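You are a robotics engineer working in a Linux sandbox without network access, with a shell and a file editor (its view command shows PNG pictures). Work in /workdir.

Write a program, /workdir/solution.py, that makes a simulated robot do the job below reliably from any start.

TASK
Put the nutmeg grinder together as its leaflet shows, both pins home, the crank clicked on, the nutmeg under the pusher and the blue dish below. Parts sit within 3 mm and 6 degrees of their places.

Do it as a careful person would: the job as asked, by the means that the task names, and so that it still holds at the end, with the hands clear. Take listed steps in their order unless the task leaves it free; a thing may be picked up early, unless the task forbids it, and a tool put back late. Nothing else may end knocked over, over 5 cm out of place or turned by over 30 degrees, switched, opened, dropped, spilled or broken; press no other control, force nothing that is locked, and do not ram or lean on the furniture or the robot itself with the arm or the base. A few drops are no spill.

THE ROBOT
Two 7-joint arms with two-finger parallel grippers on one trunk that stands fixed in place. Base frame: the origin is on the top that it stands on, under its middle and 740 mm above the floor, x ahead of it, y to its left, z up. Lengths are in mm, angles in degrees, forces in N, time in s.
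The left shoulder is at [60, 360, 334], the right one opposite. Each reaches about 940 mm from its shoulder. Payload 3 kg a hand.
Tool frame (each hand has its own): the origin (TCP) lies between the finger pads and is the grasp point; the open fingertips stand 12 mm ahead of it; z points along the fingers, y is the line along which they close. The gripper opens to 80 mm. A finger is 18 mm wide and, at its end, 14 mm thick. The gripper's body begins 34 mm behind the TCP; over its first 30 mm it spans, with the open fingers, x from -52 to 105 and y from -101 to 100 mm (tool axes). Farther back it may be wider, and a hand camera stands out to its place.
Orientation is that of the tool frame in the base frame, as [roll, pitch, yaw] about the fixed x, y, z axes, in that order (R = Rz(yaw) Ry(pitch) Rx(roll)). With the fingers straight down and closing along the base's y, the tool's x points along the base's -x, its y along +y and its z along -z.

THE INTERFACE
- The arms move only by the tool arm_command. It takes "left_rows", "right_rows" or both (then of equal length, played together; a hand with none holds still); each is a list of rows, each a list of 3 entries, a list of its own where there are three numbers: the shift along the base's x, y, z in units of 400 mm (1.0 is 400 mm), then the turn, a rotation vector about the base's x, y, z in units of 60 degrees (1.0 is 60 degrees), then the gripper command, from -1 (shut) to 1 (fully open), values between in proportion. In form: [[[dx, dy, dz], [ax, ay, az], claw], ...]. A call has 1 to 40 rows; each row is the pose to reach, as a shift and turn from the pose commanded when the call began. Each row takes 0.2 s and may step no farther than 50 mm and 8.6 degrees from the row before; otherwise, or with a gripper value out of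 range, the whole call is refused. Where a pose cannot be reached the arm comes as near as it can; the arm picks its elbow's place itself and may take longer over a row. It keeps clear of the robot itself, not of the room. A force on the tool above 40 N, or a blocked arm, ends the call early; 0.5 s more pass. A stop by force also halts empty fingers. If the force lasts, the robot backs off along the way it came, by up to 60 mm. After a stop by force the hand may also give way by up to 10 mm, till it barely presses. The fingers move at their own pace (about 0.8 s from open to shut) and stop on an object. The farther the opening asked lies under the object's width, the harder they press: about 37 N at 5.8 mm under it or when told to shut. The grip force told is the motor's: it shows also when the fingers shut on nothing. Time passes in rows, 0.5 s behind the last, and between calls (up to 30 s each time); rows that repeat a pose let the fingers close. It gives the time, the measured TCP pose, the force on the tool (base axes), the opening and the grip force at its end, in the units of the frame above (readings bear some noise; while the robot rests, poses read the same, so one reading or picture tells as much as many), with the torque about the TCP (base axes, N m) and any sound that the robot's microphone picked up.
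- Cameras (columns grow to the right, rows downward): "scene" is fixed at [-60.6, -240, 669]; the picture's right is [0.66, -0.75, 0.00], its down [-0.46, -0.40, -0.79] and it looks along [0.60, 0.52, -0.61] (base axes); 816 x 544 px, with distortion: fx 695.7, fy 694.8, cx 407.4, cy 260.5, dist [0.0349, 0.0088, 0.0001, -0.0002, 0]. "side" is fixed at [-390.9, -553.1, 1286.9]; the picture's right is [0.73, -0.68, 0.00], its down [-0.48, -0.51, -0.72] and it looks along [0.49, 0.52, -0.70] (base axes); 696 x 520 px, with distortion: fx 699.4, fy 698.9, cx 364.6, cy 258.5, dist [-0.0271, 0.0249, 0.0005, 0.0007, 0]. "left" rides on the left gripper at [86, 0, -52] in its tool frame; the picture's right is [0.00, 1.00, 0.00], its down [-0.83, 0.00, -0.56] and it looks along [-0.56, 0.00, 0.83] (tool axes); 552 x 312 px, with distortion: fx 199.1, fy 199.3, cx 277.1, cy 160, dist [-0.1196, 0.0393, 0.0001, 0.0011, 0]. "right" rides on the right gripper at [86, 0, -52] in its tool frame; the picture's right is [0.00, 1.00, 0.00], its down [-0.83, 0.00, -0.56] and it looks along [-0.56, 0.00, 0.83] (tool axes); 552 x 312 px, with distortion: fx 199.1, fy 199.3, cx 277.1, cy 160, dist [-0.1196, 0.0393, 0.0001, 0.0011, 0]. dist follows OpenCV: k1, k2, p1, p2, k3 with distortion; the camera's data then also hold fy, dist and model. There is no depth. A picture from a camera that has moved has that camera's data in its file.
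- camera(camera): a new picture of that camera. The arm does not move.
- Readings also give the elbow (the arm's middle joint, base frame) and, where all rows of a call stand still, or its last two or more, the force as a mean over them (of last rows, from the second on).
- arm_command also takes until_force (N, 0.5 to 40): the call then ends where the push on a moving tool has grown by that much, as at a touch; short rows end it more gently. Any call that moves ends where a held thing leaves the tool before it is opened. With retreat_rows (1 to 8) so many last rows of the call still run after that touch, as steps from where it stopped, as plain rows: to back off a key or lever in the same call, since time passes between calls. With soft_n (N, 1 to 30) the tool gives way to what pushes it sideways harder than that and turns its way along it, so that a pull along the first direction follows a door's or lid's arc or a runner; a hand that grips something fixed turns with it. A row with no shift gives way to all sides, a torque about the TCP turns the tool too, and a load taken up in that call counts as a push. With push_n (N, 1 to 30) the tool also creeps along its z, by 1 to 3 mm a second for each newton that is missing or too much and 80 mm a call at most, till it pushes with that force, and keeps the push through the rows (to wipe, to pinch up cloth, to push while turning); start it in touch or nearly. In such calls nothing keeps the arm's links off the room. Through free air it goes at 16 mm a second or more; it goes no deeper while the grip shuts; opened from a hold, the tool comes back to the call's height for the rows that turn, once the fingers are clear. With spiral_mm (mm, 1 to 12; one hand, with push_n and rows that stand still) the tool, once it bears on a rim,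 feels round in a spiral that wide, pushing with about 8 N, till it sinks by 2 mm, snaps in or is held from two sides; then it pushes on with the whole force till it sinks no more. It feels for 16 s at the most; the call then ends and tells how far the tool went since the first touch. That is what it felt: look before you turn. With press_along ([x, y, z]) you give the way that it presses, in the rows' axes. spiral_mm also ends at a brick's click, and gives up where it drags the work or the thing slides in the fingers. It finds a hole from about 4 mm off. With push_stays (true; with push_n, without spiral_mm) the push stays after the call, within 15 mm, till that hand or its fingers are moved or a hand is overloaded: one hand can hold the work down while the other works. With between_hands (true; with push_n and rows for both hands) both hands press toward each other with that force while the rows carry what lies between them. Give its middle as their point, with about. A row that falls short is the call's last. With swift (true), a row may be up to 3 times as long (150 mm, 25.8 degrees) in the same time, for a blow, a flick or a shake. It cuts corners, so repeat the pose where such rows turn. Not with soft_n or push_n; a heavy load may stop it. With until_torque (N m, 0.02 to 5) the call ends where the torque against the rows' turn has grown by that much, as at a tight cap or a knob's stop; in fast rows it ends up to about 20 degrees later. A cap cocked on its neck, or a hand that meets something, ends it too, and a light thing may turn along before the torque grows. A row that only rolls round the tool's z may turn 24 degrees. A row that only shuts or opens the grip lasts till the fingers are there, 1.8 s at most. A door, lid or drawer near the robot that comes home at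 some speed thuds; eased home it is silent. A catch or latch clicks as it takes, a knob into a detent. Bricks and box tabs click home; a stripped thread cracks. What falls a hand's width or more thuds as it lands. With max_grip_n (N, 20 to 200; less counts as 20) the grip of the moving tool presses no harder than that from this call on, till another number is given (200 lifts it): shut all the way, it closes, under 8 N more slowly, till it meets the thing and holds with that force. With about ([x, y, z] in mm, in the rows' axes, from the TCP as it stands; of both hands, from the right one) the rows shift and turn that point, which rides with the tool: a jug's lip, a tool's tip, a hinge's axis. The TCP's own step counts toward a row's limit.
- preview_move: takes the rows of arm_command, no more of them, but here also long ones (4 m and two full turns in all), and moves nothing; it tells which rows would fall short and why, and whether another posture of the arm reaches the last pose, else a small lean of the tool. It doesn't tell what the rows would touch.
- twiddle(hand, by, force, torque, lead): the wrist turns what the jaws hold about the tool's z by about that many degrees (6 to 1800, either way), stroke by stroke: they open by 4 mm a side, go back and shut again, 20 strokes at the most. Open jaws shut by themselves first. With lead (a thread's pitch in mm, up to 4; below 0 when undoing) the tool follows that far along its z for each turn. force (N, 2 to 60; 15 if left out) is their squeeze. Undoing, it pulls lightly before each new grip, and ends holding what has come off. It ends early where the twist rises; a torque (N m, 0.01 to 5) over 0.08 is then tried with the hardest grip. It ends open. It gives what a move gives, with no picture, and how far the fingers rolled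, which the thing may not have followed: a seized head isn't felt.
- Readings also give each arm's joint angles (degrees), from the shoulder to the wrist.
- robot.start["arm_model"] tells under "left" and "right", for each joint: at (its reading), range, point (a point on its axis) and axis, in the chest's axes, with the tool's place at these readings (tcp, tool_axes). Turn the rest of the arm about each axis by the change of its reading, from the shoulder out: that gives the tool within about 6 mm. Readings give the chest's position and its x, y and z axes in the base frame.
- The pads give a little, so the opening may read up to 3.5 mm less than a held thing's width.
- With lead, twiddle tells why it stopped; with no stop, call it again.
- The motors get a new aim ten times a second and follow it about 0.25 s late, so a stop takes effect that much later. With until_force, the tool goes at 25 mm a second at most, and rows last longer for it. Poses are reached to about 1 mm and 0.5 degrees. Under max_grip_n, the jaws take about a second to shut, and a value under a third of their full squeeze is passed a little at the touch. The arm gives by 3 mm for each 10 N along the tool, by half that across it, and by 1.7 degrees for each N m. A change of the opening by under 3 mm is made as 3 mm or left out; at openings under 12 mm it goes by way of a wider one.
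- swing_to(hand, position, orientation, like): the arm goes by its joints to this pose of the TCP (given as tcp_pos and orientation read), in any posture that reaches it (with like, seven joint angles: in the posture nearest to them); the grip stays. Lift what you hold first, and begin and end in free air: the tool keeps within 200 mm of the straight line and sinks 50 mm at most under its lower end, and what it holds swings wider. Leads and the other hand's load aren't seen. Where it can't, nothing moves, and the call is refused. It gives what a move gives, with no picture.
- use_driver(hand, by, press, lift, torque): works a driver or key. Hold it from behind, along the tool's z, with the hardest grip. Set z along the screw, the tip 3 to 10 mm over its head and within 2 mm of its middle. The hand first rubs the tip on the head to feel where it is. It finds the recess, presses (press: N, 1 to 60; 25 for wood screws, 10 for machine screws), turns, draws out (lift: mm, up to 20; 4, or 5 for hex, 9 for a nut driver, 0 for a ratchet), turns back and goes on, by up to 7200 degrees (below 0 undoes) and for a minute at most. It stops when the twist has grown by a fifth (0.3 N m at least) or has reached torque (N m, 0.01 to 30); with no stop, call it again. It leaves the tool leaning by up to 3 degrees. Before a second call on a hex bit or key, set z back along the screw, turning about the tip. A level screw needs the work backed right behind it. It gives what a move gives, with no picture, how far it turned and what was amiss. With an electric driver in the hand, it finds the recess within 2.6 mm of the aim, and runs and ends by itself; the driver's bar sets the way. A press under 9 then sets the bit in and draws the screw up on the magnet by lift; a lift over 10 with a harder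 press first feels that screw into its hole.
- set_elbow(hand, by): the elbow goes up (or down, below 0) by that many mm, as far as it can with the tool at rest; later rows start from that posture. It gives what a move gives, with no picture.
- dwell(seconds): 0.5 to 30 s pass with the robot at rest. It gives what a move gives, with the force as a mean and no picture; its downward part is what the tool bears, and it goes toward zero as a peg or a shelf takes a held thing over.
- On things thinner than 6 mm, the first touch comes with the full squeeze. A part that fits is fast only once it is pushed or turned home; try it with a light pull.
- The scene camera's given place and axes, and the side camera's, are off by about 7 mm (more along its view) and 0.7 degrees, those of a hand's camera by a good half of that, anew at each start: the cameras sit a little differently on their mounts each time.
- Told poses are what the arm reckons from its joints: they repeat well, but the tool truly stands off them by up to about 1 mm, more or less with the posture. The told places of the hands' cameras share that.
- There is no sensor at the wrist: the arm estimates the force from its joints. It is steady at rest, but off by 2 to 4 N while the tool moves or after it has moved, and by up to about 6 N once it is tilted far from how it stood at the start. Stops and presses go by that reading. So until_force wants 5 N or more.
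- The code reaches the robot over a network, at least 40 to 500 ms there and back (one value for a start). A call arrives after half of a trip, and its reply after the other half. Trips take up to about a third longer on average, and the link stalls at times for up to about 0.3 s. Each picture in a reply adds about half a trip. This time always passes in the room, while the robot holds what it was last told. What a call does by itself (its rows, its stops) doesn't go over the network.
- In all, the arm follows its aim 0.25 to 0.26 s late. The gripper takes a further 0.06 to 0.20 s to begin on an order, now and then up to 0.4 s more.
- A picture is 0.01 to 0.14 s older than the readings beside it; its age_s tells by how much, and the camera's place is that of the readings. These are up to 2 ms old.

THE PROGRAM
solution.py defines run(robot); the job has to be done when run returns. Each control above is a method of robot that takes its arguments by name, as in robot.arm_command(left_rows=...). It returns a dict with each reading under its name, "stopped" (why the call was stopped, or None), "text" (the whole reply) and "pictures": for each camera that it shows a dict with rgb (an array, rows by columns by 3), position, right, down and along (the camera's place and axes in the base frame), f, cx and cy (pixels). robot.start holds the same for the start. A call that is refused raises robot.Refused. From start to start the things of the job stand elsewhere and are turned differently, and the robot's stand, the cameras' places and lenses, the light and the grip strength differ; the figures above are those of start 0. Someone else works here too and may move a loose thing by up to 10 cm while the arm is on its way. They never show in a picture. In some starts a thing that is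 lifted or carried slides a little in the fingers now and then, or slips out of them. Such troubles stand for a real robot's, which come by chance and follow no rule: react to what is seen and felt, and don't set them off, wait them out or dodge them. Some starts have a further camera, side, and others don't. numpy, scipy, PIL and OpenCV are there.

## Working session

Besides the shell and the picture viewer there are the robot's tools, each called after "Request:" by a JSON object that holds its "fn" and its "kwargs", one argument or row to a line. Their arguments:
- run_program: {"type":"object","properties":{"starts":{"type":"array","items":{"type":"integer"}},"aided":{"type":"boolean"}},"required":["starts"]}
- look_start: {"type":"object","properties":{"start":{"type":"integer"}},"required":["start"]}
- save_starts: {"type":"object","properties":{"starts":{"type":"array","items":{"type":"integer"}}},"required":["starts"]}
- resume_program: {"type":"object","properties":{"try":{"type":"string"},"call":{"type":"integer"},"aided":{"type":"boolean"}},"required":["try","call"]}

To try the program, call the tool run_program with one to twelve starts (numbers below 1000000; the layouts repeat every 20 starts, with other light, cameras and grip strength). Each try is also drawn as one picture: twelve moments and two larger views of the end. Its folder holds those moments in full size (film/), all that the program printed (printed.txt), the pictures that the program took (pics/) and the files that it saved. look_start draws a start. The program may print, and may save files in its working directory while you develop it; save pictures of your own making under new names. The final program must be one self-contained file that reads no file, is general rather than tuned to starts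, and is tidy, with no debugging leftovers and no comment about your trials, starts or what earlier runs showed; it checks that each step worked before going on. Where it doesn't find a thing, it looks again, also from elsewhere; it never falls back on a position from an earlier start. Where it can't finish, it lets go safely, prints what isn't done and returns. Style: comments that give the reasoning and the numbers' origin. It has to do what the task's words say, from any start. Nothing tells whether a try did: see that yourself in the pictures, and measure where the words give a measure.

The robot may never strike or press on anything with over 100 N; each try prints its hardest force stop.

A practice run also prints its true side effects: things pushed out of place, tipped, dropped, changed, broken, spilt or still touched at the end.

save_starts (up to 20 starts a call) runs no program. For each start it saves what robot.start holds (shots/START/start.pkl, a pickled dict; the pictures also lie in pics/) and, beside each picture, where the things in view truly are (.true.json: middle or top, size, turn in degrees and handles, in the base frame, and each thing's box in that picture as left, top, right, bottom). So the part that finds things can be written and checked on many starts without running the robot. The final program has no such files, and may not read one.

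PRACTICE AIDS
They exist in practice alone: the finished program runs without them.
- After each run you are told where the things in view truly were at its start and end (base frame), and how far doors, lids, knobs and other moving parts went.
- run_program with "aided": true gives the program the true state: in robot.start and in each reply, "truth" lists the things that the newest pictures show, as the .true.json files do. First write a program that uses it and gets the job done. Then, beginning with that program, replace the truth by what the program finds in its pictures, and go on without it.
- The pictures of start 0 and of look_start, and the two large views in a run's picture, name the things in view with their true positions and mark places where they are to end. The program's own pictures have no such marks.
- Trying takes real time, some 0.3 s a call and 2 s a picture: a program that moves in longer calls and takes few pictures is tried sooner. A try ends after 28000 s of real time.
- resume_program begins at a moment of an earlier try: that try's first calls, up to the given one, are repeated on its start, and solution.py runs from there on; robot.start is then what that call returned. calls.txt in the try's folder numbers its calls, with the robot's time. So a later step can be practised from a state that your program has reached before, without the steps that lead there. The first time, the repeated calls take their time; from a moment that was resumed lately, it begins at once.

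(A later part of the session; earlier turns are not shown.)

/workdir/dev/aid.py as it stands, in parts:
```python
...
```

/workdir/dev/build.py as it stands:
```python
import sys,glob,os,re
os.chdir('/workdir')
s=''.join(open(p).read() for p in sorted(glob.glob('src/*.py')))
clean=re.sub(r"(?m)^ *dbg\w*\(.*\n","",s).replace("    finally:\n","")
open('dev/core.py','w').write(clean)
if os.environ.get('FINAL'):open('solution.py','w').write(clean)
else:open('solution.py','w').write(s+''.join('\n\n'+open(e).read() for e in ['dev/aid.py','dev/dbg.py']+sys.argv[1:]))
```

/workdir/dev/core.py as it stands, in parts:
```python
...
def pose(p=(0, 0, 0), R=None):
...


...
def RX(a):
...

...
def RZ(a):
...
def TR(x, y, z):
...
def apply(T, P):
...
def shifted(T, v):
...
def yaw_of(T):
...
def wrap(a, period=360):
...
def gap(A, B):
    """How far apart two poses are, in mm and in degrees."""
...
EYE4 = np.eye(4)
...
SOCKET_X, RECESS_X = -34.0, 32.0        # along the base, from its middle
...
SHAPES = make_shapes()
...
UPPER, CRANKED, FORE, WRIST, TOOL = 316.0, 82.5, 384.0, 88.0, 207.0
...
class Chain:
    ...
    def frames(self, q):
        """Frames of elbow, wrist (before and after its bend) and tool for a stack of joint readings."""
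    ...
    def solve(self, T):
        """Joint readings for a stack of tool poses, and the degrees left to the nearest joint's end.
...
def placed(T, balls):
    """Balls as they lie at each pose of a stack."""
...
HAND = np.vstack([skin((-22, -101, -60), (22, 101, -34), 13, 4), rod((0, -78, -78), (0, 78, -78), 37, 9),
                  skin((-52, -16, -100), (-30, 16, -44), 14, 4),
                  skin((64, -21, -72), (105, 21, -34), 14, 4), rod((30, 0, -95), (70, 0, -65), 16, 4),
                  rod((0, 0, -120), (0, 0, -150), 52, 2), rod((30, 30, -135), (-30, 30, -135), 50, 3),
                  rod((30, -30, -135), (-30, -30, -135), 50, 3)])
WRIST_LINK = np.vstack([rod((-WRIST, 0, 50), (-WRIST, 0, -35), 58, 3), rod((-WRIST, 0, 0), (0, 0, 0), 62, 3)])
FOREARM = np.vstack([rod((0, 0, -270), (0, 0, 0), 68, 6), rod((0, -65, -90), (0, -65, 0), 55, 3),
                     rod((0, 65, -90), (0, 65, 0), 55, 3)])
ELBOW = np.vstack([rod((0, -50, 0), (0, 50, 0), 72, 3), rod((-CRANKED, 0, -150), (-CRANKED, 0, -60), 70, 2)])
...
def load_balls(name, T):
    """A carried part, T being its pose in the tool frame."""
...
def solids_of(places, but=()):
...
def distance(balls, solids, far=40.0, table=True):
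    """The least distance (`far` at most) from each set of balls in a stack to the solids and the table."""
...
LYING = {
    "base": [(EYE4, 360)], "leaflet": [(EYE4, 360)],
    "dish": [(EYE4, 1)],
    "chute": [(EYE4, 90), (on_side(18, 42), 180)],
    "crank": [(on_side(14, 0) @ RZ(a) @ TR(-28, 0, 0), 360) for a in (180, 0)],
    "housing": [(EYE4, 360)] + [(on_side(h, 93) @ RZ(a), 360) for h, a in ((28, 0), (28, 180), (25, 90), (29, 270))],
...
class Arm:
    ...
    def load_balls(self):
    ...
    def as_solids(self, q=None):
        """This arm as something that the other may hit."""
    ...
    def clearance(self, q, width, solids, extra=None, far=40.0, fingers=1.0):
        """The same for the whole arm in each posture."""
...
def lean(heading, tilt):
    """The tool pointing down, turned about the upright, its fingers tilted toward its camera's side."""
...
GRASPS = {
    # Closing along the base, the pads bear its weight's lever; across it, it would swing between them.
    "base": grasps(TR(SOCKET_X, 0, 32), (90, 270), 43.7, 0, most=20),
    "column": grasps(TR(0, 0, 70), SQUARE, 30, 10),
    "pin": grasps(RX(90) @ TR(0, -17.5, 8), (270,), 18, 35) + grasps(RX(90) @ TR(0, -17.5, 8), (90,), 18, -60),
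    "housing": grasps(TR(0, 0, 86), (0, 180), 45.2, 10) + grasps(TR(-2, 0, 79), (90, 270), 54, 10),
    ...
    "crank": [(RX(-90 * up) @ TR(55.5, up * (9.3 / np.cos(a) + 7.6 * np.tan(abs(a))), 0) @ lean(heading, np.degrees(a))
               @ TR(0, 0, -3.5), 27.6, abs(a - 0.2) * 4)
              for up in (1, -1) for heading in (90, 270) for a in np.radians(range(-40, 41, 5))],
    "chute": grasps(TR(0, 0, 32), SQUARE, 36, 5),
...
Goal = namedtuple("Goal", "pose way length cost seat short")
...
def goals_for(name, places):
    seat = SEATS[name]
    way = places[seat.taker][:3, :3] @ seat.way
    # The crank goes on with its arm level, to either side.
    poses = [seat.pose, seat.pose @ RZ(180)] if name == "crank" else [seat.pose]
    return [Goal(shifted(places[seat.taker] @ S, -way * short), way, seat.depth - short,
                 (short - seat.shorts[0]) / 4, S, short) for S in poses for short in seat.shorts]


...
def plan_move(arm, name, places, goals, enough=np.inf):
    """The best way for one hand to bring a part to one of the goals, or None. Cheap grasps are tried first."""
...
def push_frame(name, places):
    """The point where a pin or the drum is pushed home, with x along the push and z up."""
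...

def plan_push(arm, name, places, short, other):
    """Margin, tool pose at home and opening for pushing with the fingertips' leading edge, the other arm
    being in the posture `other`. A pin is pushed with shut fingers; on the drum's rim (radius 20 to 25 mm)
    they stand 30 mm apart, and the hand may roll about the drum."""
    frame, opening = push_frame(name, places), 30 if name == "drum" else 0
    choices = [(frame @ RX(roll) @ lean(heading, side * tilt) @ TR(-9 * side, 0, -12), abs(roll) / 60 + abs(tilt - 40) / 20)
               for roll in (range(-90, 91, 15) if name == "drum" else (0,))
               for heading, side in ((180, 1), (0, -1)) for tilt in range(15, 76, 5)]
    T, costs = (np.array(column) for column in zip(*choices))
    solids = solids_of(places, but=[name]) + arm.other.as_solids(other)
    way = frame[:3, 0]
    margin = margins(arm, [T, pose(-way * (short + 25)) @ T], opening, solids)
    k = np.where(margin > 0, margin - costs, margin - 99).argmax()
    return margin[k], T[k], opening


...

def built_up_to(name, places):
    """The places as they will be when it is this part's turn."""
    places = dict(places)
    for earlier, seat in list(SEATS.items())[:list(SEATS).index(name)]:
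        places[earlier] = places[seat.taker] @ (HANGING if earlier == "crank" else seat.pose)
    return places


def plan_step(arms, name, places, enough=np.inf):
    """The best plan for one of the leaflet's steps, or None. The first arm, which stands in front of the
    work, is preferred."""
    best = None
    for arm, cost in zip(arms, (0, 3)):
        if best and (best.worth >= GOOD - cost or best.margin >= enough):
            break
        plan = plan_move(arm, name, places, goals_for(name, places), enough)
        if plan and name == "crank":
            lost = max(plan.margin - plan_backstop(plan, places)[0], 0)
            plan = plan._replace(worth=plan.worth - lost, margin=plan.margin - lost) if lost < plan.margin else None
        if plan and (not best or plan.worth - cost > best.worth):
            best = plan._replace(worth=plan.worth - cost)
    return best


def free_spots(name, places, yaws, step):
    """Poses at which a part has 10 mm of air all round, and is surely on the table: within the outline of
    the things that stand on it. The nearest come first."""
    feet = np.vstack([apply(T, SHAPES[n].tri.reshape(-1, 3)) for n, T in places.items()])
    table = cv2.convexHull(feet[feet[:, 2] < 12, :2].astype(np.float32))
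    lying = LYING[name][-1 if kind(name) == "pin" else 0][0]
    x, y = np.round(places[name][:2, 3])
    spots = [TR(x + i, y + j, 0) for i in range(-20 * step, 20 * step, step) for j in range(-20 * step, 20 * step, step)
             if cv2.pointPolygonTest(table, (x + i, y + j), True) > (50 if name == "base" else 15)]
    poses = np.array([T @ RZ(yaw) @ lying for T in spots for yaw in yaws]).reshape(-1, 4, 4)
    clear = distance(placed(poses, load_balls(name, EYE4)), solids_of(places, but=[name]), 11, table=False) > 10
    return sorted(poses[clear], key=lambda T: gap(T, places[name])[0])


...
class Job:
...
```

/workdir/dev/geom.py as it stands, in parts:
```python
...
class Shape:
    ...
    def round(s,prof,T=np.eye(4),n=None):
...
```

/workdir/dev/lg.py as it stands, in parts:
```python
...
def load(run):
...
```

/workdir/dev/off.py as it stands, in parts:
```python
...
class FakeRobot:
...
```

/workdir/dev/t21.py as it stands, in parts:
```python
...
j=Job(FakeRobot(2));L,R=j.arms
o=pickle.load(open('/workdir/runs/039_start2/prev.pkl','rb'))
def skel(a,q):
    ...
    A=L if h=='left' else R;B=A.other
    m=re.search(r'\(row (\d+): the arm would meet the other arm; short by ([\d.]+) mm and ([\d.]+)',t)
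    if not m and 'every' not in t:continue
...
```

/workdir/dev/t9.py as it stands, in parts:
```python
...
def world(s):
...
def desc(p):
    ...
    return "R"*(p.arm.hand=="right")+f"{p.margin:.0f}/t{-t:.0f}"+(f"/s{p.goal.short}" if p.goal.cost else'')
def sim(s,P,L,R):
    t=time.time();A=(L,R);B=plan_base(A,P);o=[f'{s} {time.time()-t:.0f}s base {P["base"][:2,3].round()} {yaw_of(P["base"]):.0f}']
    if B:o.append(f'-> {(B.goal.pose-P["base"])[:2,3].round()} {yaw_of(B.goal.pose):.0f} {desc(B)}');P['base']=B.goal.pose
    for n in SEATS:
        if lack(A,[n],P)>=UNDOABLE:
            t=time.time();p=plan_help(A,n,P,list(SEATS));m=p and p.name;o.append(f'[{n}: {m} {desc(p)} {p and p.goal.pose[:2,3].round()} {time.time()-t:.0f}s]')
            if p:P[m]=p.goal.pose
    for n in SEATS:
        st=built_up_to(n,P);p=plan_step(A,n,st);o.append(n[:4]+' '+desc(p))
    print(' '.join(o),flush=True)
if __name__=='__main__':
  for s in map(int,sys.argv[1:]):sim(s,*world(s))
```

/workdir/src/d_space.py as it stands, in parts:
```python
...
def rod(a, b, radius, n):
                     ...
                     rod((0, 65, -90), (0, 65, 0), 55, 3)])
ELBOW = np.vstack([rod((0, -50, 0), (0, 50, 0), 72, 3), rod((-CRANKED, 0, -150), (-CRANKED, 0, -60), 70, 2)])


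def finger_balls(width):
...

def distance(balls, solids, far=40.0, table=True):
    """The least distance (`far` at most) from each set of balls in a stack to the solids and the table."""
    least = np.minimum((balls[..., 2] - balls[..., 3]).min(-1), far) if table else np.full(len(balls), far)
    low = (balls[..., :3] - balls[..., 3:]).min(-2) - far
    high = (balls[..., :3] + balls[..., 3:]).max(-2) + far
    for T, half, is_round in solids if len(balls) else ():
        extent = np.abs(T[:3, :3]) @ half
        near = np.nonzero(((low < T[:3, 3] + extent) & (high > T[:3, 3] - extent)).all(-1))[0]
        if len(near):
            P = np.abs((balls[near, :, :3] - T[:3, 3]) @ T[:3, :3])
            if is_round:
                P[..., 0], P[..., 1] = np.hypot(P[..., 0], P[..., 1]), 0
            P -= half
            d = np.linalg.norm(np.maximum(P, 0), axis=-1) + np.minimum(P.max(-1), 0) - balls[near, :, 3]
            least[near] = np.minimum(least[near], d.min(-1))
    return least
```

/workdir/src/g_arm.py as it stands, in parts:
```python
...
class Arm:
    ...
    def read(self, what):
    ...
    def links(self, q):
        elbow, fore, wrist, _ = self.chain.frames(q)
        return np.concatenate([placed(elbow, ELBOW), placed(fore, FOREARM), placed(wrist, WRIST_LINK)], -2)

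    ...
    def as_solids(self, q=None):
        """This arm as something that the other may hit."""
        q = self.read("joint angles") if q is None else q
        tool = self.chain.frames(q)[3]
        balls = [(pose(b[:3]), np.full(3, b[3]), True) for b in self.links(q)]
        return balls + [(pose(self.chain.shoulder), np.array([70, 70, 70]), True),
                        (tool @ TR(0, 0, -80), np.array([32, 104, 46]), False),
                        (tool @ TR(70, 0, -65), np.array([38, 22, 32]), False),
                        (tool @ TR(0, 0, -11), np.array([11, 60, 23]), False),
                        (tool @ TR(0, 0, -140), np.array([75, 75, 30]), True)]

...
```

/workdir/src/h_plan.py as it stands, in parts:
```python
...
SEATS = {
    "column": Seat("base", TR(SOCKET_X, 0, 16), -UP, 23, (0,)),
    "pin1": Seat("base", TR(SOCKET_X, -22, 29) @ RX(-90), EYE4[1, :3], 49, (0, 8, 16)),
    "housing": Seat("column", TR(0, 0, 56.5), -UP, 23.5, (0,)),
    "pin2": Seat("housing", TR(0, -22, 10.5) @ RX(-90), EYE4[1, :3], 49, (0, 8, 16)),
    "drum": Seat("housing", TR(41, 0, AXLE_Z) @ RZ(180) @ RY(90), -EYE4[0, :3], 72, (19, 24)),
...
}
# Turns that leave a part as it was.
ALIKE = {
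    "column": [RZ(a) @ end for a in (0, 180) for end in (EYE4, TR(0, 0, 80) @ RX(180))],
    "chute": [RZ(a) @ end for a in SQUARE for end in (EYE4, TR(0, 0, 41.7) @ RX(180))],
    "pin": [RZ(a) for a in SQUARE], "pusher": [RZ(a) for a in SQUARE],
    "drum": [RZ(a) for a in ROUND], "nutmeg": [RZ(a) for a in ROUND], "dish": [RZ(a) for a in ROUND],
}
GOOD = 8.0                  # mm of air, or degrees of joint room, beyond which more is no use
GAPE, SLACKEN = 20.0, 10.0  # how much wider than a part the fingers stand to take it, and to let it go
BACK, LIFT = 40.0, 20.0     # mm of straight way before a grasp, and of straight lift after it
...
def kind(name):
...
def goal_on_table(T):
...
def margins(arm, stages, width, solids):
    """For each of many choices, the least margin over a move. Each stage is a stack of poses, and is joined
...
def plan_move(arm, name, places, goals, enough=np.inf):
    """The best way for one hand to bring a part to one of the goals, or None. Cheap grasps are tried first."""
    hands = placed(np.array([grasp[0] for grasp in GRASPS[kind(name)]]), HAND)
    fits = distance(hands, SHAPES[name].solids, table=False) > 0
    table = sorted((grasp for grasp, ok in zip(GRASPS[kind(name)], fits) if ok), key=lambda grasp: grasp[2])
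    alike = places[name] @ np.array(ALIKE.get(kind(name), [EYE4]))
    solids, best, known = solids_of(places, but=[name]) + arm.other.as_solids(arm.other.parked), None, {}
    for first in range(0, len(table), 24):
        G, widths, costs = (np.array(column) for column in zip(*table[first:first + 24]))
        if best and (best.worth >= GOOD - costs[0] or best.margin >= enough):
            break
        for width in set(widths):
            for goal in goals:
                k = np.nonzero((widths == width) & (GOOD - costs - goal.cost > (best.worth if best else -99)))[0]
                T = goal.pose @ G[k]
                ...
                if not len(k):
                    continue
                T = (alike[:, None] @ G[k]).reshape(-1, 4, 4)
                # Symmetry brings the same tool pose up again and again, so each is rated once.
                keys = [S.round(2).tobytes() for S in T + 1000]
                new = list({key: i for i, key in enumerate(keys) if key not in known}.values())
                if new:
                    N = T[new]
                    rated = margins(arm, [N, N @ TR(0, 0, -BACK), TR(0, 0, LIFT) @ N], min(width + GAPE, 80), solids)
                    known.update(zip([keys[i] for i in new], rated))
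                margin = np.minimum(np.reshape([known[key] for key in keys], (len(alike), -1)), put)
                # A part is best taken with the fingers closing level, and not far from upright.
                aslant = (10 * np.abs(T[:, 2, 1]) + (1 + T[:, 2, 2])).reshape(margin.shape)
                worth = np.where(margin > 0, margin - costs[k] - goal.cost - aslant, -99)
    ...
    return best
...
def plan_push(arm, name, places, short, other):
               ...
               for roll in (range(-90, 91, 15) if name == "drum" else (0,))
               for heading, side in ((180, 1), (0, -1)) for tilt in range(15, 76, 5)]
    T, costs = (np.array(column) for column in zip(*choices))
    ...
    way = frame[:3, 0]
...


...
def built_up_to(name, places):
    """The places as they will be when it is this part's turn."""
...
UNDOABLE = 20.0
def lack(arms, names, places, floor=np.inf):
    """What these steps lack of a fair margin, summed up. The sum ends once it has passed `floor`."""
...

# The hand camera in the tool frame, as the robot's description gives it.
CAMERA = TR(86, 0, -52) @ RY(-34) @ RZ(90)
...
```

```bash
cd /workdir/dev; cat > t22.py <<'E'
from off import *
import re
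j=Job(FakeRobot(2));L,R=j.arms
o=pickle.load(open('/workdir/runs/039_start2/prev.pkl','rb'))
def parts(a,q):
    e,f,w,t=a.chain.frames(q);S=a.chain.shoulder
    return dict(sh=np.c_[np.linspace(S,(e@TR(-82.5,0,0))[:3,3],6)[:4],[70]*4],el=placed(e,ELBOW),fo=placed(f,FOREARM),wr=placed(w,WRIST_LINK),ha=np.vstack([placed(t,HAND[::3]),placed(t,HAND[-21:])]))
def dd(A,B):return np.array([[(np.linalg.norm(a[:,None,:3]-b[None,:,:3],axis=2)-a[:,None,3]-b[None,:,3]).min() for b in B.values()] for a in A.values()])
rec=[]
for h,qa,qs,t in o:
    A=L if h=='left' else R;B=A.other
    m=re.search(r'\(row (\d+): the arm would meet the other arm; short by ([\d.]+) mm and ([\d.]+)',t)
    if not m or float(m[3])>12:continue
    n=int(m[1])-1;d=dd(parts(B,qs[n]),parts(A,qa));rec.append((B.hand,d,n,t,qs[n],qa))
N=['sh','el','fo','wr','ha']
for hand in('left','right'):
    r=[x for x in rec if x[0]==hand];m=np.array([x[1].min() for x in r]);print(hand,len(r),np.percentile(m,[0,10,50,75,90,97,100]).round())
    for x in sorted(r,key=lambda x:-x[1].min())[:7]:
        k=np.argsort(x[1].ravel())[:3];print('  ',x[2],[(N[i//5],N[i%5],round(x[1].ravel()[i])) for i in k],x[3][x[3].index('short by'):][:60])
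qs=[np.array([8.3,4.0,-6.5,120.5,-1.0,85.4,48.3]),np.array([65.6,55.5,14.0,64.4,-2.5,62.7,-105.5])]
print(dd(parts(L,qs[0]),parts(R,qs[1])).round())
E
python3 t22.py
```

```text
left 262 [-100.  -64.  -35.  -26.  -17.   -5.   18.]
   11 [('ha', 'wr', 18), ('ha', 'fo', 43), ('wr', 'wr', 88)] short by 12.0 mm and 7.0 degrees; no clear posture reaches t
   13 [('ha', 'wr', 10), ('ha', 'fo', 54), ('wr', 'wr', 77)] short by 9.0 mm and 1.0 degrees; no clear posture reaches th
   9 [('ha', 'wr', 7), ('ha', 'fo', 80), ('wr', 'wr', 96)] short by 3.0 mm and 0.0 degrees; no clear posture reaches th
   10 [('ha', 'wr', 3), ('ha', 'fo', 23), ('wr', 'wr', 79)] short by 11.0 mm and 6.0 degrees; no clear posture reaches t
   16 [('ha', 'fo', 1), ('ha', 'wr', 28), ('ha', 'ha', 55)] short by 17.0 mm and 2.0 degrees; no clear posture reaches t
   12 [('ha', 'wr', -1), ('ha', 'fo', 17), ('wr', 'wr', 61)] short by 14.0 mm and 6.0 degrees; no clear posture reaches t
   22 [('ha', 'fo', -2), ('ha', 'ha', 1), ('fo', 'fo', 3)] short by 13.0 mm and 7.0 degrees; no clear posture reaches t
right 293 [-97. -55. -33. -23. -15.  -2.  25.]
   27 [('ha', 'fo', 25), ('ha', 'ha', 29), ('ha', 'wr', 48)] short by 15.0 mm and 1.0 degrees; no clear posture reaches t
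   24 [('ha', 'fo', 13), ('ha', 'ha', 38), ('ha', 'wr', 56)] short by 4.0 mm and 0.0 degrees; no clear posture reaches th
   25 [('ha', 'wr', 9), ('ha', 'fo', 11), ('ha', 'ha', 18)] short by 10.0 mm and 2.0 degrees; no clear posture reaches t
   27 [('ha', 'fo', 8), ('ha', 'ha', 23), ('wr', 'fo', 38)] short by 7.0 mm and 2.0 degrees; no clear posture reaches th
   30 [('ha', 'ha', 6), ('ha', 'wr', 8), ('ha', 'fo', 21)] short by 5.0 mm and 1.0 degrees; no clear posture reaches th
   27 [('ha', 'fo', 4), ('ha', 'wr', 15), ('ha', 'ha', 28)] short by 9.0 mm and 1.0 degrees; no clear posture reaches th
   25 [('ha', 'fo', 0), ('wr', 'fo', 23), ('ha', 'ha', 26)] short by 11.0 mm and 4.0 degrees; another posture of the arm
[[439. 280.  15.  71.  67.]
 [419. 267.  69. 120. 165.]
 [479. 323. 136. 122. 210.]
 [561. 401. 164. 160. 215.]
 [523. 365.  69. 114. 128.]]
```

```bash
cd /workdir; python3 - <<'E'
p='src/d_space.py';s=open(p).read()
s=s.replace('''(-CRANKED, 0, -60), 70, 2)])
''','''(-CRANKED, 0, -60), 70, 2)])
SHOULDER = np.vstack([rod((0, -55, 0), (0, 55, 0), 68, 3), rod((0, 0, 60), (0, 0, 110), 68, 2)])
''')
open(p,'w').write(s)
p='src/g_arm.py';s=open(p).read()
s=s.replace('''        return np.concatenate([placed(elbow, ELBOW), placed(fore, FOREARM), placed(wrist, WRIST_LINK)], -2)''','''        shoulder = elbow @ TR(-CRANKED, 0, -UPPER) @ RZ(-self.chain.sign * q[..., 2])
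        return np.concatenate([placed(shoulder, SHOULDER), placed(elbow, ELBOW), placed(fore, FOREARM),
                               placed(wrist, WRIST_LINK)], -2)''')
s=s.replace('''        return balls + [(pose(self.chain.shoulder), np.array([70, 70, 70]), True),
                        (tool''','''        return balls + [(tool''')
open(p,'w').write(s)
p='src/d_space.py';s=open(p).read()
print(s[s.index('def distance'):])
E
python3 dev/build.py; cd dev; cat > t23.py <<'E'
from t9 import *
for s in range(20):
    P,L,R=world(s);print(s,' '.join(f'{n[:4]} {P[n][0,3]:.0f},{P[n][1,3]:.0f}' +(f',{yaw_of(P[n]):.0f}' if n in('base','rest','leaflet','housing') else '') for n in('base','rest','leaflet','column','housing','crank','chute','nutmeg','pusher','dish')))
E
python3 t23.py
```

```text
def distance(balls, solids, far=40.0, table=True):
    """The least distance (`far` at most) from each set of balls in a stack to the solids and the table."""
    least = np.minimum((balls[..., 2] - balls[..., 3]).min(-1), far) if table else np.full(len(balls), far)
    low = (balls[..., :3] - balls[..., 3:]).min(-2) - far
    high = (balls[..., :3] + balls[..., 3:]).max(-2) + far
    for T, half, is_round in solids if len(balls) else ():
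        extent = np.abs(T[:3, :3]) @ half
        near = np.nonzero(((low < T[:3, 3] + extent) & (high > T[:3, 3] - extent)).all(-1))[0]
        if len(near):
            P = np.abs((balls[near, :, :3] - T[:3, 3]) @ T[:3, :3])
            if is_round:
                P[..., 0], P[..., 1] = np.hypot(P[..., 0], P[..., 1]), 0
            P -= half
            d = np.linalg.norm(np.maximum(P, 0), axis=-1) + np.minimum(P.max(-1), 0) - balls[near, :, 3]
            least[near] = np.minimum(least[near], d.min(-1))
    return least

0 base 438,352,0 rest 446,174,11 leaf 452,484,0 colu 305,348 hous 183,177,-108 cran 267,150 chut 656,302 nutm 228,291 push 355,443 dish 568,309
1 base 433,438,-90 rest 483,282,0 leaf 393,551,-2 colu 195,451 hous 280,416,-80 cran 274,268 chut 583,497 nutm 337,228 push 563,383 dish 640,418
2 base 365,346,139 rest 477,174,2 leaf 452,464,0 colu 198,375 hous 173,229,-96 cran 265,124 chut 638,117 nutm 170,134 push 689,405 dish 618,364
3 base 380,453,88 rest 462,274,3 leaf 480,574,4 colu 250,443 hous 174,520,-99 cran 257,295 chut 666,389 nutm 635,249 push 617,483 dish 513,400
4 base 396,313,-4 rest 492,169,1 leaf 445,458,0 colu 265,282 hous 190,266,-170 cran 297,156 chut 526,295 nutm 238,149 push 598,317 dish 682,348
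5 base 465,355,2 rest 447,169,-2 leaf 401,480,2 colu 209,343 hous 314,402,-64 cran 248,199 chut 325,322 nutm 532,270 push 588,416 dish 625,311
6 base 380,332,173 rest 498,173,-3 leaf 465,478,-2 colu 199,280 hous 232,377,165 cran 320,123 chut 401,428 nutm 215,134 push 546,439 dish 577,363
7 base 425,376,-10 rest 450,160,-1 leaf 433,474,0 colu 271,382 hous 220,305,-47 cran 247,133 chut 405,264 nutm 330,278 push 545,280 dish 656,344
8 base 445,473,-7 rest 496,257,1 leaf 421,577,-3 colu 187,469 hous 281,470,119 cran 248,309 chut 578,431 nutm 339,247 push 600,515 dish 705,342
9 base 433,300,-170 rest 455,123,-3 leaf 407,416,5 colu 279,239 hous 189,269,-152 cran 245,61 chut 642,295 nutm 666,127 push 566,296 dish 672,387
10 base 446,387,-10 rest 476,210,5 leaf 438,470,0 colu 312,348 hous 164,240,161 cran 304,179 chut 661,178 nutm 613,416 push 600,321 dish 699,388
11 base 369,245,-25 rest 483,82,0 leaf 463,368,2 colu 190,165 hous 218,293,39 cran 266,56 chut 583,311 nutm 668,122 push 583,235 dish 656,56
12 base 445,381,-1 rest 483,232,0 leaf 408,531,-1 colu 573,344 hous 216,468,111 cran 253,240 chut 591,408 nutm 579,146 push 680,349 dish 673,196
13 base 368,352,-175 rest 519,191,0 leaf 444,480,2 colu 213,293 hous 221,412,-70 cran 225,145 chut 515,426 nutm 295,242 push 575,328 dish 629,414
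14 base 474,355,-151 rest 456,175,5 leaf 455,485,-1 colu 274,372 hous 255,285,18 cran 228,130 chut 662,282 nutm 306,436 push 645,421 dish 665,135
15 base 445,350,2 rest 449,171,-2 leaf 440,486,0 colu 283,420 hous 214,314,-163 cran 228,193 chut 300,278 nutm 423,262 push 572,286 dish 609,390
16 base 393,338,158 rest 427,151,1 leaf 400,488,0 colu 198,105 hous 234,324,-10 cran 261,147 chut 626,443 nutm 208,186 push 653,284 dish 551,316
17 base 435,277,-177 rest 497,131,0 leaf 381,433,1 colu 181,174 hous 259,325,165 cran 257,150 chut 583,226 nutm 586,299 push 634,359 dish 710,179
18 base 346,347,81 rest 472,160,-2 leaf 438,484,0 colu 215,260 hous 161,520,-39 cran 306,121 chut 517,374 nutm 540,319 push 458,330 dish 619,404
19 base 466,372,171 rest 431,215,2 leaf 455,514,0 colu 197,212 hous 191,450,-167 cran 262,198 chut 626,477 nutm 675,282 push 601,298 dish 624,389
```

```bash
cd /workdir; python3 - <<'E'
p='src/h_plan.py';s=open(p).read()
s=s.replace('''    """The best way for one hand to bring a part to one of the goals, or None. Cheap grasps are tried first."""''','''    """The best way for one hand to bring a part to one of the goals, or None. Cheap grasps are tried first.
    A part that has no place counts as lying wherever that suits the grasp."""''')
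s=s.replace('''    alike = places[name] @ np.array(ALIKE.get(kind(name), [EYE4]))
''','''    alike = places[name] @ np.array(ALIKE.get(kind(name), [EYE4])) if name in places else LYING[name][0][0][None]
''')
s=s.replace('''                    rated = margins(arm, [N, N @ TR(0, 0, -BACK), TR(0, 0, LIFT) @ N], min(width + GAPE, 80), solids)
''','''                    rated = (margins(arm, [N, N @ TR(0, 0, -BACK), TR(0, 0, LIFT) @ N], min(width + GAPE, 80), solids)
                             if name in places else distance(placed(N, HAND), [], GOOD))
''')
s=s.replace("for heading, side in ((180, 1), (0, -1)) for tilt in range(15, 76, 5)]","for heading, side in ((180, 1), (0, -1)) for tilt in range(5, 76, 5)]")
open(p,'w').write(s)
E
python3 dev/build.py; cd dev; cat > t24.py <<'E'
from t9 import *
s=int(sys.argv[1]);P,L,R=world(s);A=(L,R)
F={n:P[n] for n in('rest','leaflet','pin1','pin2','drum')}
order=("crank", "pin2", "pin1", "drum", "dish","housing", "column", "chute", "pusher", "nutmeg")
print(s,'rest',P['rest'][:2,3].round(),'leaf',P['leaflet'][:2,3].round());t=time.time()
Y=range(-180,180,30)
for yaw in Y:
  rows=[]
  for y in range(int(P['rest'][1,3])+120,int(P['leaflet'][1,3])-50,30):
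    o=''
    for x in range(300,640,40):
        T=TR(x,y,0)@RZ(yaw)
        if distance(placed(T[None],load_balls('base',EYE4)),solids_of(F),11,table=False)[0]<8:o+='  . ';continue
        tot=0
        for n in order:
            l=lack(A,[n],{**F,'base':T})
            if l>=UNDOABLE:o+=' '+n[:2]+n[-1];break
            tot+=l
        else:o+=f'{tot:3.0f} '
    rows.append(f'{y}|'+o)
  print('yaw',yaw,'   '.join(rows),flush=True)
print(time.time()-t)
E
export OMP_NUM_THREADS=1 OPENBLAS_NUM_THREADS=1; (python3 t24.py 1 > o1.txt &  python3 t24.py 2 > o2.txt; wait); cat o1.txt o2.txt
```

```text
1 rest [483. 282.] leaf [393. 551.]
yaw -180 402| pi2 pi2 pi2 pi2 pi2 pi2 pi2 pi2 crk   432| crk crk pi2 pi2 pi2 pi2 crk crk crk   462| crk crk pi2 pi2 pi2 crk crk crk crk   492|  .   .   .   .   .   .   .   .   . 
yaw -150 402| crk pi2  .   .   .   .   .   .   .    432| crk crk pi2 pi2 pi2 pi2 pi2 crk crk   462|  .   .   .   .   .   .   .   .  crk   492|  .   .   .   .   .   .   .   .   . 
yaw -120 402| pi2  .   .   .   .   .   .   .   .    432| pi2 pi2  .   .   .   .   .   .  crk   462|  .   .   .   .   .   .   .   .   .    492|  .   .   .   .   .   .   .   .   . 
yaw -90 402|  .   .   .   .   .   .   .   .   .    432| pi2 pi2 pi2 pi2 pi2 pi2 pi2 crk crk   462| pi2  .   .   .   .   .   .   .   .    492|  .   .   .   .   .   .   .   .   . 
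yaw -60 402| pi2  .   .   .   .   .   .   .   .    432| crk pi2  .   .   .   .   .   .   .    462|  .   .   .   .   .   .   .   .   .    492|  .   .   .   .   .   .   .   .   . 
yaw -30 402|  .   .   .   .   .   .   .   .  crk   432| crk crk  7   5   3   3  crk crk crk   462|  .   .   .   .   .   .   .   .   .    492|  .   .   .   .   .   .   .   .   . 
yaw 0 402| crk crk crk crk pi1 pi1 crk crk crk   432| crk crk crk  3   2  crk crk crk crk   462| crk crk crk  2  crk crk crk crk crk   492|  .   .   .   .   .   .   .   .   . 
yaw 30 402| crk crk  .   .   .   .   .   .   .    432| crk crk crk crk pi1 pi1 pi1 pi1 crk   462|  .   .   .   .   .   .   .   .  crk   492|  .   .   .   .   .   .   .   .   . 
yaw 60 402| crk  .   .   .   .   .   .   .   .    432| crk crk  .   .   .   .   .   .  drm   462|  .   .   .   .   .   .   .   .   .    492|  .   .   .   .   .   .   .   .   . 
yaw 90 402|  .   .   .   .   .   .   .   .   .    432| crk dih pi1 pi1 pi1 pi1 dih drm pi2   462| crk  .   .   .   .   .   .   .   .    492|  .   .   .   .   .   .   .   .   . 
yaw 120 402| drm  .   .   .   .   .   .   .   .    432| drm dih  .   .   .   .   .   .   .    462|  .   .   .   .   .   .   .   .   .    492|  .   .   .   .   .   .   .   .   . 
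yaw 150 402|  .   .   .   .   .   .   .   .  crk   432| pi2 pi2 pi2 pi2 pi2 pi2 crk crk crk   462|  .   .   .   .   .   .   .   .   .    492|  .   .   .   .   .   .   .   .   . 
33.07860517501831
2 rest [477. 174.] leaf [452. 464.]
yaw -180 294| crk pi2 pi2 pi2 pi2 pi2  .   .   .    324| crk crk pi2 pi2 pi2 pi2 pi2 pi2 pi2   354| crk crk pi2 pi2 pi2 pi2 pi2 pi2 pi2   384| crk crk pi2 pi2 pi2 pi2 pi2 pi2 crk
yaw -150 294| pi2 pi2  .   .   .   .   .   .   .    324| crk pi2 pi2 pi2 pi2 pi2 pi2 pi2  .    354| crk pi2 pi2 pi2 pi2 pi2 pi2 pi2 pi2   384|  .   .   .   .   .   .   .   .   . 
yaw -120 294| pi2  .   .   .   .   .   .   .   .    324| pi2  .   .   .   .   .   .   .  pi1   354| pi2 pi2 pi2 pi2 pi2 pi2 pi2 pi2 pi2   384|  .   .   .   .   .   .   .   .   . 
yaw -90 294|  .   .   .   .   .   .   .   .   .    324| pi2 pi2 pi2 dih dih dih dih pi1 pi2   354| pi2 pi2 pi2 pi2  5  pi1 pi2 pi2 pi2   384|  .   .   .   .   .   .   .   .   . 
yaw -60 294| crk  .   .   .   .   .   .   .   .    324| crk crk  .   .   .   .   .   .  dih   354| crk crk crk crk crk crk crk crk dih   384|  .   .   .   .   .   .   .   .   . 
yaw -30 294|  .   .   .   .   .   .   .   .  pi1   324| crk crk crk  2   0   1   .  pi1 pi1   354| crk crk crk crk crk crk crk crk crk   384|  .   .   .   .   .   .   .   .   . 
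yaw 0 294| crk crk  0   1  pi1 pi1  .   .   .    324| crk crk  0   0   3  pi1 pi1 pi1 crk   354| crk crk crk crk  2   0  pi1 crk crk   384| crk crk crk crk  1   0  crk crk crk
yaw 30 294| crk crk  .   .   .   .   .   .   .    324| crk crk  0   2  pi1 pi1 pi1 pi1  .    354| crk crk  3   0  pi1 pi1 pi1 pi1 pi1   384|  .   .   .   .   .   .   .   .   . 
yaw 60 294|  2   .   .   .   .   .   .   .   .    324| crk  .   .   .   .   .   .   .  pi2   354| crk crk dih dih pi1 pi1 pi1 dih dih   384|  .   .   .   .   .   .   .   .   . 
yaw 90 294|  .   .   .   .   .   .   .   .   .    324| drm dih pi1 pi1 pi1 pi1 drm drm pi2   354| drm dih dih dih dih dih dih drm pi2   384|  .   .   .   .   .   .   .   .   . 
yaw 120 294| drm  .   .   .   .   .   .   .   .    324| drm drm  .   .   .   .   .   .  pi2   354| drm drm drm dih dih dih dih drm pi2   384|  .   .   .   .   .   .   .   .   . 
yaw 150 294|  .   .   .   .   .   .   .   .   1    324| crk pi2 pi2 pi2 pi2 pi2  .  pi2 pi2   354| pi2 pi2 pi2 pi2 pi2 pi2 pi2 pi2 pi2   384|  .   .   .   .   .   .   .   .   . 
85.84756255149841
```

```bash
cd /workdir; python3 - <<'E'
p='src/h_plan.py';s=open(p).read()
s=s.replace('''               @ TR(0, 0, -3.5), 27.6, abs(a - 0.2) * 4)
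              for up in (1, -1) for heading in (90, 270) for a in np.radians(range(-40, 41, 5))],''','''               @ TR(0, 0, -3.5), 27.6, abs(a * up * (heading - 180) / 90 - 0.2) * 4)
              for up in (1, -1) for heading in (90, 270) for a in np.radians(range(-42, 43, 6))],''')
s=s.replace('''    # The crank goes on with its arm level, to either side.
    poses = [seat.pose, seat.pose @ RZ(180)] if name == "crank" else [seat.pose]
    return [Goal(shifted(places[seat.taker] @ S, -way * short), way, seat.depth - short,
                 (short - seat.shorts[0]) / 4, S, short) for S in poses for short in seat.shorts]
''','''    # The crank goes on with its arm to either side, level or aslant; let go, it swings down.
    turns = [(side + a, abs(a) / 30) for a in (0, 20, -20, 40, -40, 60, -60) for side in (0, 180)] if name == "crank" else [(0, 0)]
    return [Goal(shifted(places[seat.taker] @ seat.pose @ RZ(a), -way * short), way, seat.depth - short,
                 cost + (short - seat.shorts[0]) / 4, seat.pose @ RZ(a), short) for a, cost in turns for short in seat.shorts]
''')
old=s[s.index('def plan_push('):s.index('def built_up_to')]
s=s.replace(old,'''Push = namedtuple("Push", "worth margin arm pose opening")


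def plan_pushes(arm, name, places, short):
    """All ways for a hand to push a pin or the drum home with the fingertips' leading edge, best first. A pin
    is pushed with shut fingers; on the drum's rim (radius 20 to 25 mm) they stand 30 mm apart, and the hand
    may roll about the drum."""
    frame, opening = push_frame(name, places), 30 if name == "drum" else 0
    choices = [(frame @ RX(roll) @ lean(heading, side * tilt) @ TR(-9 * side, 0, -12), abs(roll) / 60 + abs(tilt - 40) / 20)
               for roll in (range(-90, 91, 15) if name == "drum" else (0,))
               for heading, side in ((180, 1), (0, -1)) for tilt in range(8, 76, 6)]
    T, costs = (np.array(column) for column in zip(*choices))
    solids = solids_of(places, but=[name]) + arm.other.as_solids(arm.other.parked)
    margin = margins(arm, [T, pose(-frame[:3, 0] * (short + 25)) @ T], opening, solids)
    return [Push(margin[k] - costs[k], margin[k], arm, T[k], opening) for k in np.argsort(costs - margin) if margin[k] > 0]


def best_of(plans):
    return max(filter(None, plans), key=lambda plan: plan.worth, default=None)


def backstop(arm, T, pushes):
    """Of the pushes on the drum, the best beside the arm that holds the crank at the tool pose T."""
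    helper, q = arm.other, arm.chain.solve([T, T @ TR(0, 0, -BACK)])[0]
    postures = helper.chain.solve([push.pose for push in pushes])[0]
    air = helper.clearance(postures, 30, arm.as_solids(q[0]), far=GOOD)
    return best_of(push._replace(worth=push.worth - max(push.margin - a, 0), margin=min(push.margin, a))
                   for push, a in zip(pushes, air) if a > 0)


''')
old=s[s.index('def plan_step('):s.index('def free_spots')]
s=s.replace(old,'''def with_push(plan, push):
    """A plan is only as good as the push that goes with it."""
    lost = push and max(plan.margin - push.margin, 0)
    return push and plan._replace(worth=plan.worth - lost, margin=plan.margin - lost)


def plan_step(arms, name, places, enough=np.inf):
    """The best plan for one of the leaflet's steps, or None. The first arm, which stands in front of the
    work, is preferred."""
    best, goals = None, goals_for(name, places)
    for arm, cost in zip(arms, (0, 3)):
        pushes = plan_pushes(arm.other, "drum", places, 0) if name == "crank" else None
        for some in [goals] if pushes is None else [[goal] for goal in goals if pushes]:
            if best and (best.worth >= GOOD - cost - some[0].cost or best.margin >= enough):
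                break
            plan = plan_move(arm, name, places, some, enough)
            if plan and pushes:
                plan = with_push(plan, backstop(arm, plan.goal.pose @ plan.grasp, pushes))
            best = best_of([best, plan and plan._replace(worth=plan.worth - cost)])
    if best and kind(name) in ("pin", "drum"):
        return with_push(best, best_of(push for arm in arms for push in plan_pushes(arm, name, places, best.goal.short + 2)))
    return best


''')
open(p,'w').write(s)
E
python3 dev/build.py; cd dev; python3 - <<'E'
from core import *
print([(round(g[0][2,2],2),round(g[2],2)) for g in GRASPS['crank']][::5])
E
sed -i 's/^Y=.*/Y=range(-60,61,15)/' t24.py;export OMP_NUM_THREADS=1 OPENBLAS_NUM_THREADS=1; (python3 t24.py 1 > o1.txt &  python3 t24.py 2 > o2.txt; wait); cat o1.txt o2.txt
```

```text
[(np.float64(-0.67), np.float64(2.13)), (np.float64(-0.21), np.float64(0.04)), (np.float64(0.31), np.float64(2.06)), (np.float64(0.67), np.float64(3.73)), (np.float64(0.21), np.float64(1.64)), (np.float64(-0.31), np.float64(0.46)), (np.float64(0.67), np.float64(3.73)), (np.float64(0.21), np.float64(1.64)), (np.float64(-0.31), np.float64(0.46)), (np.float64(-0.67), np.float64(2.13)), (np.float64(-0.21), np.float64(0.04)), (np.float64(0.31), np.float64(2.06))]
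1 rest [483. 282.] leaf [393. 551.]
yaw -60 402| pi2  .   .   .   .   .   .   .   .    432| crk pi2  .   .   .   .   .   .   .    462|  .   .   .   .   .   .   .   .   .    492|  .   .   .   .   .   .   .   .   . 
yaw -45 402| crk  .   .   .   .   .   .   .   .    432| crk  .   .   .   .   .   .   .  crk   462|  .   .   .   .   .   .   .   .   .    492|  .   .   .   .   .   .   .   .   . 
yaw -30 402|  .   .   .   .   .   .   .   .  crk   432| crk crk  6   4   0   0  crk crk crk   462|  .   .   .   .   .   .   .   .   .    492|  .   .   .   .   .   .   .   .   . 
yaw -15 402|  .   .   .   .   .   .   .   .  crk   432| crk crk crk  1   0  pi1 crk crk crk   462| crk crk crk  3  crk crk crk crk  .    492|  .   .   .   .   .   .   .   .   . 
yaw 0 402| crk  2   1   0  pi1 pi1 pi1 pi1 pi1   432| crk crk  2   0   2   2  pi1 pi1 crk   462| crk crk  1   0   0   0  crk crk crk   492|  .   .   .   .   .   .   .   .   . 
yaw 15 402| crk crk  .   .   .   .   .   .   .    432| crk crk  0   0   2  pi1 pi1 pi1 pi1   462| crk crk dih dih dih  .   .  pi1 crk   492|  .   .   .   .   .   .   .   .   . 
yaw 30 402|  1   0   .   .   .   .   .   .   .    432| crk  1   0   0  pi1 pi1 pi1 pi1 pi1   462|  .   .   .   .   .   .   .   .  pi1   492|  .   .   .   .   .   .   .   .   . 
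yaw 45 402|  0   .   .   .   .   .   .   .   .    432|  0   0   .   .   .   .   .   .   .    462|  .   .   .   .   .   .   .   .  pi1   492|  .   .   .   .   .   .   .   .   . 
yaw 60 402|  0   .   .   .   .   .   .   .   .    432| dih dih  .   .   .   .   .   .  drm   462|  .   .   .   .   .   .   .   .   .    492|  .   .   .   .   .   .   .   .   . 
98.83070230484009
2 rest [477. 174.] leaf [452. 464.]
yaw -60 294| pi2  .   .   .   .   .   .   .   .    324| crk pi2  .   .   .   .   .   .  dih   354| crk pi2 pi2  3   1   1  dih dih dih   384|  .   .   .   .   .   .   .   .   . 
yaw -45 294| crk  .   .   .   .   .   .   .   .    324| crk crk  .   .   .   .   .   .  pi1   354| crk crk  0   0   0   0   0   0   0    384|  .   .   .   .   .   .   .   .   . 
yaw -30 294|  .   .   .   .   .   .   .   .  pi1   324| crk crk  1   0   0   1   .  pi1 pi1   354| crk crk  2   0   0   0   2   3   1    384|  .   .   .   .   .   .   .   .   . 
yaw -15 294|  .   .   .   .   .   .   .   .  pi1   324| crk crk  1   0   1  pi1 pi1 pi1 pi1   354| crk crk  2   0   0   1   1  pi1 pi1   384|  .   .   .   .   .   .   .   .   . 
yaw 0 294| crk  1   0   1  pi1 pi1  .   .   .    324| crk crk  0   0   3  pi1 pi1 pi1 pi1   354| crk crk  1   0   0   0  pi1 pi1 pi1   384| crk crk  0   0   0   0   1   1   1 
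yaw 15 294|  0   0   .   .   .   .   .   .   .    324|  0   0   0   1   2  pi1 pi1 pi1 pi1   354| crk  1   0   0   1  pi1 pi1 pi1 pi1   384|  .   .   .   .   .   .   .   .   . 
yaw 30 294|  0   0   .   .   .   .   .   .   .    324|  0   0   0   2  pi1 pi1 pi1 pi1  .    354|  0   0   0   0  pi1 pi1 pi1 pi1 pi1   384|  .   .   .   .   .   .   .   .   . 
yaw 45 294|  0   .   .   .   .   .   .   .   .    324|  0   0   0   .   .   .   .   .   .    354| dih dih dih dih pi1 pi1 pi1 pi1  3    384|  .   .   .   .   .   .   .   .   . 
yaw 60 294|  0   .   .   .   .   .   .   .   .    324|  0   .   .   .   .   .   .   .  pi2   354| dih dih dih dih pi1 pi1 pi1 dih dih   384|  .   .   .   .   .   .   .   .   . 
199.57915472984314
```

```bash
cd /workdir; python3 - <<'E'
p='src/h_plan.py';s=open(p).read()
s=s.replace("abs(a * up * (heading - 180) / 90 - 0.2) * 4)","abs(a * up * (180 - heading) / 90 - 0.2) * 4)")
s=s.replace('''# Turns that leave a part as it was.''','''GRASPS = {name: sorted((grasp for grasp in table if distance(placed(grasp[0][None], HAND), SHAPES[name].solids, table=False) > 0),
                       key=lambda grasp: grasp[2]) for name, table in GRASPS.items()}
# Turns that leave a part as it was.''')
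old=s[s.index('    hands = placed(np.array([grasp[0]'):s.index('    alike = places[name] @')]
s=s.replace(old,'    table = GRASPS[kind(name)]\n')
old=s[s.index('def free_spots'):s.index('# The hand camera in the tool frame')]
s=s.replace(old,'''LOOSE = ("column", "housing", "crank", "chute", "nutmeg", "pusher", "dish")     # these may be set aside
HARDEST_FIRST = ("pin1", "pin2", "dish", "crank", "drum", "housing", "column", "chute", "pusher", "nutmeg")
UNDOABLE, ONE_MOVE = 50.0, 4.0      # what it costs if a step can't be done, and to move a part once more


def without(places, names):
    return {name: T for name, T in places.items() if name not in names}


def has_air(name, poses, places):
    """Whether a part would have 10 mm of air all round at each pose."""
    balls = placed(np.reshape(poses, (-1, 4, 4)), load_balls(name, EYE4))
    return distance(balls, solids_of(places, but=[name]), 11, table=False) > 10


def table_spots(name, places, yaws, step):
    """Poses of a part that are surely on the table: within the outline of the things that stand on it."""
    feet = np.vstack([apply(T, SHAPES[n].tri.reshape(-1, 3)) for n, T in places.items()])
    table = cv2.convexHull(feet[feet[:, 2] < 12, :2].astype(np.float32))
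    lying = LYING[name][-1 if kind(name) == "pin" else 0][0]
    x, y = np.round(places[name][:2, 3])
    return np.array([TR(x + i, y + j, 0) @ RZ(yaw) @ lying
                     for i in range(-20 * step, 20 * step, step) for j in range(-20 * step, 20 * step, step)
                     if cv2.pointPolygonTest(table, (x + i, y + j), True) > (50 if name == "base" else 15) for yaw in yaws])


def lack(arms, names, places, floor=UNDOABLE, undoable=UNDOABLE):
    """What these steps lack of a fair margin, summed up. The sum ends once it has passed `floor`."""
    total = 0.0
    for name in sorted(names, key=HARDEST_FIRST.index):
        if total >= floor:
            break
        plan = plan_step(arms, name, built_up_to(name, places), enough=3)
        # The dish goes in close under the housing wherever the base stands.
        total += max((1 if name == "dish" else 3) - plan.margin, 0) if plan else undoable
    return total


def plan_shift(arms, name, T, places):
    """How a part is moved to a place on the table, or None."""
    plans = (plan_move(arm, name, places, [goal_on_table(T)], enough=3) for arm in arms)
    return next(filter(None, plans), None) if has_air(name, T, places)[0] else None


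def plan_site(arms, places):
    """Where the base should stand, or None if it may stay. Drum and crank come from its two ends and the pins
    from its front, so the leaflet is best behind it. Loose parts can be cleared away, at a cost."""
    base, front, bare = places["base"], yaw_of(places["leaflet"]), without(places, LOOSE)
    sites = table_spots("base", places, front + np.arange(-45, 46, 15), 20)
    sites = sites[has_air("base", sites, bare)]
    costs = (ONE_MOVE * (1 + sum(~has_air("base", sites, {name: places[name]}) for name in LOOSE))
             + [gap(T, base)[0] / 100 + abs(wrap(yaw_of(T) - front)) / 30 for T in sites])
    best, least = None, UNDOABLE
    for tries, (cost, T) in enumerate([(0.0, base)] + sorted(zip(costs, sites), key=lambda site: site[0])):
        if cost >= least - 1 or (tries > 60 and least < UNDOABLE):
            break
        cost += lack(arms, SEATS, {**bare, "base": T}, least - cost)
        if cost < least and (T is base or plan_shift(arms, "base", T, bare)):
            covered = [name for name in LOOSE if not has_air("base", T, {name: places[name]})[0]]
            cost += lack(arms, SEATS, {**without(places, covered), "base": T}, least - cost, ONE_MOVE)
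            if cost < least:
                best, least = None if T is base else T, cost
    return best


def blockers(doable, places, loose):
    """The fewest loose parts that must go elsewhere for something to become doable; None if that won't do."""
    gone = list(loose)
    if not doable(without(places, gone)):
        return None
    for name in loose:
        if doable(without(places, set(gone) - {name})):
            gone.remove(name)
    return gone


def plan_aside(arms, doable, places, steps, site):
    """A move of a loose part that brings something nearer to being doable, and spoils none of the steps that
    are left, for which the base will stand on `site`; or None."""
    loose = [name for name in steps if name in LOOSE]
    gone = blockers(doable, places, loose) or []
    for name in gone:
        def can_be_taken(places):
            return any(plan_move(arm, name, places, [goal_on_table(places[name])], enough=0) for arm in arms)

        def can_follow(step, T):
            later = {**without(places, gone), name: T, "base": site}
            return lack(arms, [step], without(later, [name] if T is None else [])) < UNDOABLE

        if not can_be_taken(places):
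            plan = plan_aside(arms, can_be_taken, places, [step for step in steps if step != name], site)
            if plan:
                return plan
            continue
        spots = table_spots(name, places, range(0, LYING[name][0][1], 45), 30)
        spots = spots[has_air(name, spots, places) & has_air(name, spots, {"base": site})]
        # The left hand is most at ease some 450 mm from its shoulder, and the tower needs 150 mm round it. A
        # little chance keeps the tries from crowding on one place.
        costs = (np.abs(np.linalg.norm(spots[:, :2, 3] - arms[0].chain.shoulder[:2], axis=1) - 450) / 3
                 + np.maximum(150 - np.linalg.norm(spots[:, :3, 3] - apply(site, [SOCKET_X, 0, 0]), axis=1), 0)
                 + 60 * np.random.default_rng(0).random(len(spots)))
        kept = [step for step in steps if step == name or can_follow(step, None)]
        for T in spots[np.argsort(costs)[:250]]:
            plan = can_follow(name, T) and plan_shift(arms, name, T, places)
            if plan and doable({**without(places, gone), name: T}) and all(can_follow(step, T) for step in kept):
                return plan
    return None


''')
open(p,'w').write(s)
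open('dev/t9.py','w').write(open('dev/t9.py').read().split('def sim(')[0]+'''def sim(s,P,L,R):
    t=time.time();A=(L,R);S=plan_site(A,P);o=[f'{s} {time.time()-t:.0f}s base {P["base"][:2,3].round()} {yaw_of(P["base"]):.0f}']
    def fix(doable,site,tag):
        for _ in range(5):
            if doable(P):return True
            t=time.time();p=plan_aside(A,doable,P,list(SEATS),site);o.append(f'[{tag}: {p and p.name} {desc(p)} {p and p.goal.pose[:2,3].round()} {time.time()-t:.0f}s]')
            if not p:return False
            P[p.name]=p.goal.pose
    if S is not None and fix(lambda P:plan_shift(A,'base',S,P),S,'base'):
        o.append(f'-> {S[:2,3].round()} {yaw_of(S):.0f} {desc(plan_shift(A,"base",S,P))}');P['base']=S
    for n in SEATS:fix(lambda P:lack(A,[n],P)<UNDOABLE,P['base'],n)
    for n in SEATS:
        st=built_up_to(n,P);p=plan_step(A,n,st);o.append(n[:4]+' '+desc(p))
    print(' '.join(o),flush=True)
if __name__=='__main__':
  for s in map(int,sys.argv[1:]):sim(s,*world(s))
''')
E
python3 dev/build.py; cd dev; export OMP_NUM_THREADS=1 OPENBLAS_NUM_THREADS=1; (python3 t9.py 0 1 2 3 4 5 6 7 8 9 > o1.txt &  python3 -m cProfile -o prof.out t9.py 10 11 12 13 14 15 16 17 18 19 > o2.txt; wait); cat o1.txt o2.txt; python3 -c "
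import pstats;pstats.Stats('prof.out').sort_stats('tottime').print_stats(10)" | tail -15 | cut -c1-150
```

```text
Sun Dec 27 05:56:00 2026    prof.out

         3 function calls in 0.000 seconds

   Ordered by: internal time

   ncalls  tottime  percall  cumtime  percall filename:lineno(function)
        1    0.000    0.000    0.000    0.000 {method 'disable' of '_lsprof.Profiler' objects}
        1    0.000    0.000    0.000    0.000 t9.py:1(<module>)
        1    0.000    0.000    0.000    0.000 {built-in method builtins.exec}

Traceback (most recent call last):
  File "/workdir/dev/t9.py", line 16, in <module>
    for s in map(int,sys.argv[1:]):sim(s,*world(s))
                     ^^^
NameError: name 'sys' is not defined. Did you forget to import 'sys'?
Traceback (most recent call last):
  File "t9.py", line 16, in <module>
    for s in map(int,sys.argv[1:]):sim(s,*world(s))
                     ^^^
NameError: name 'sys' is not defined. Did you forget to import 'sys'?
```

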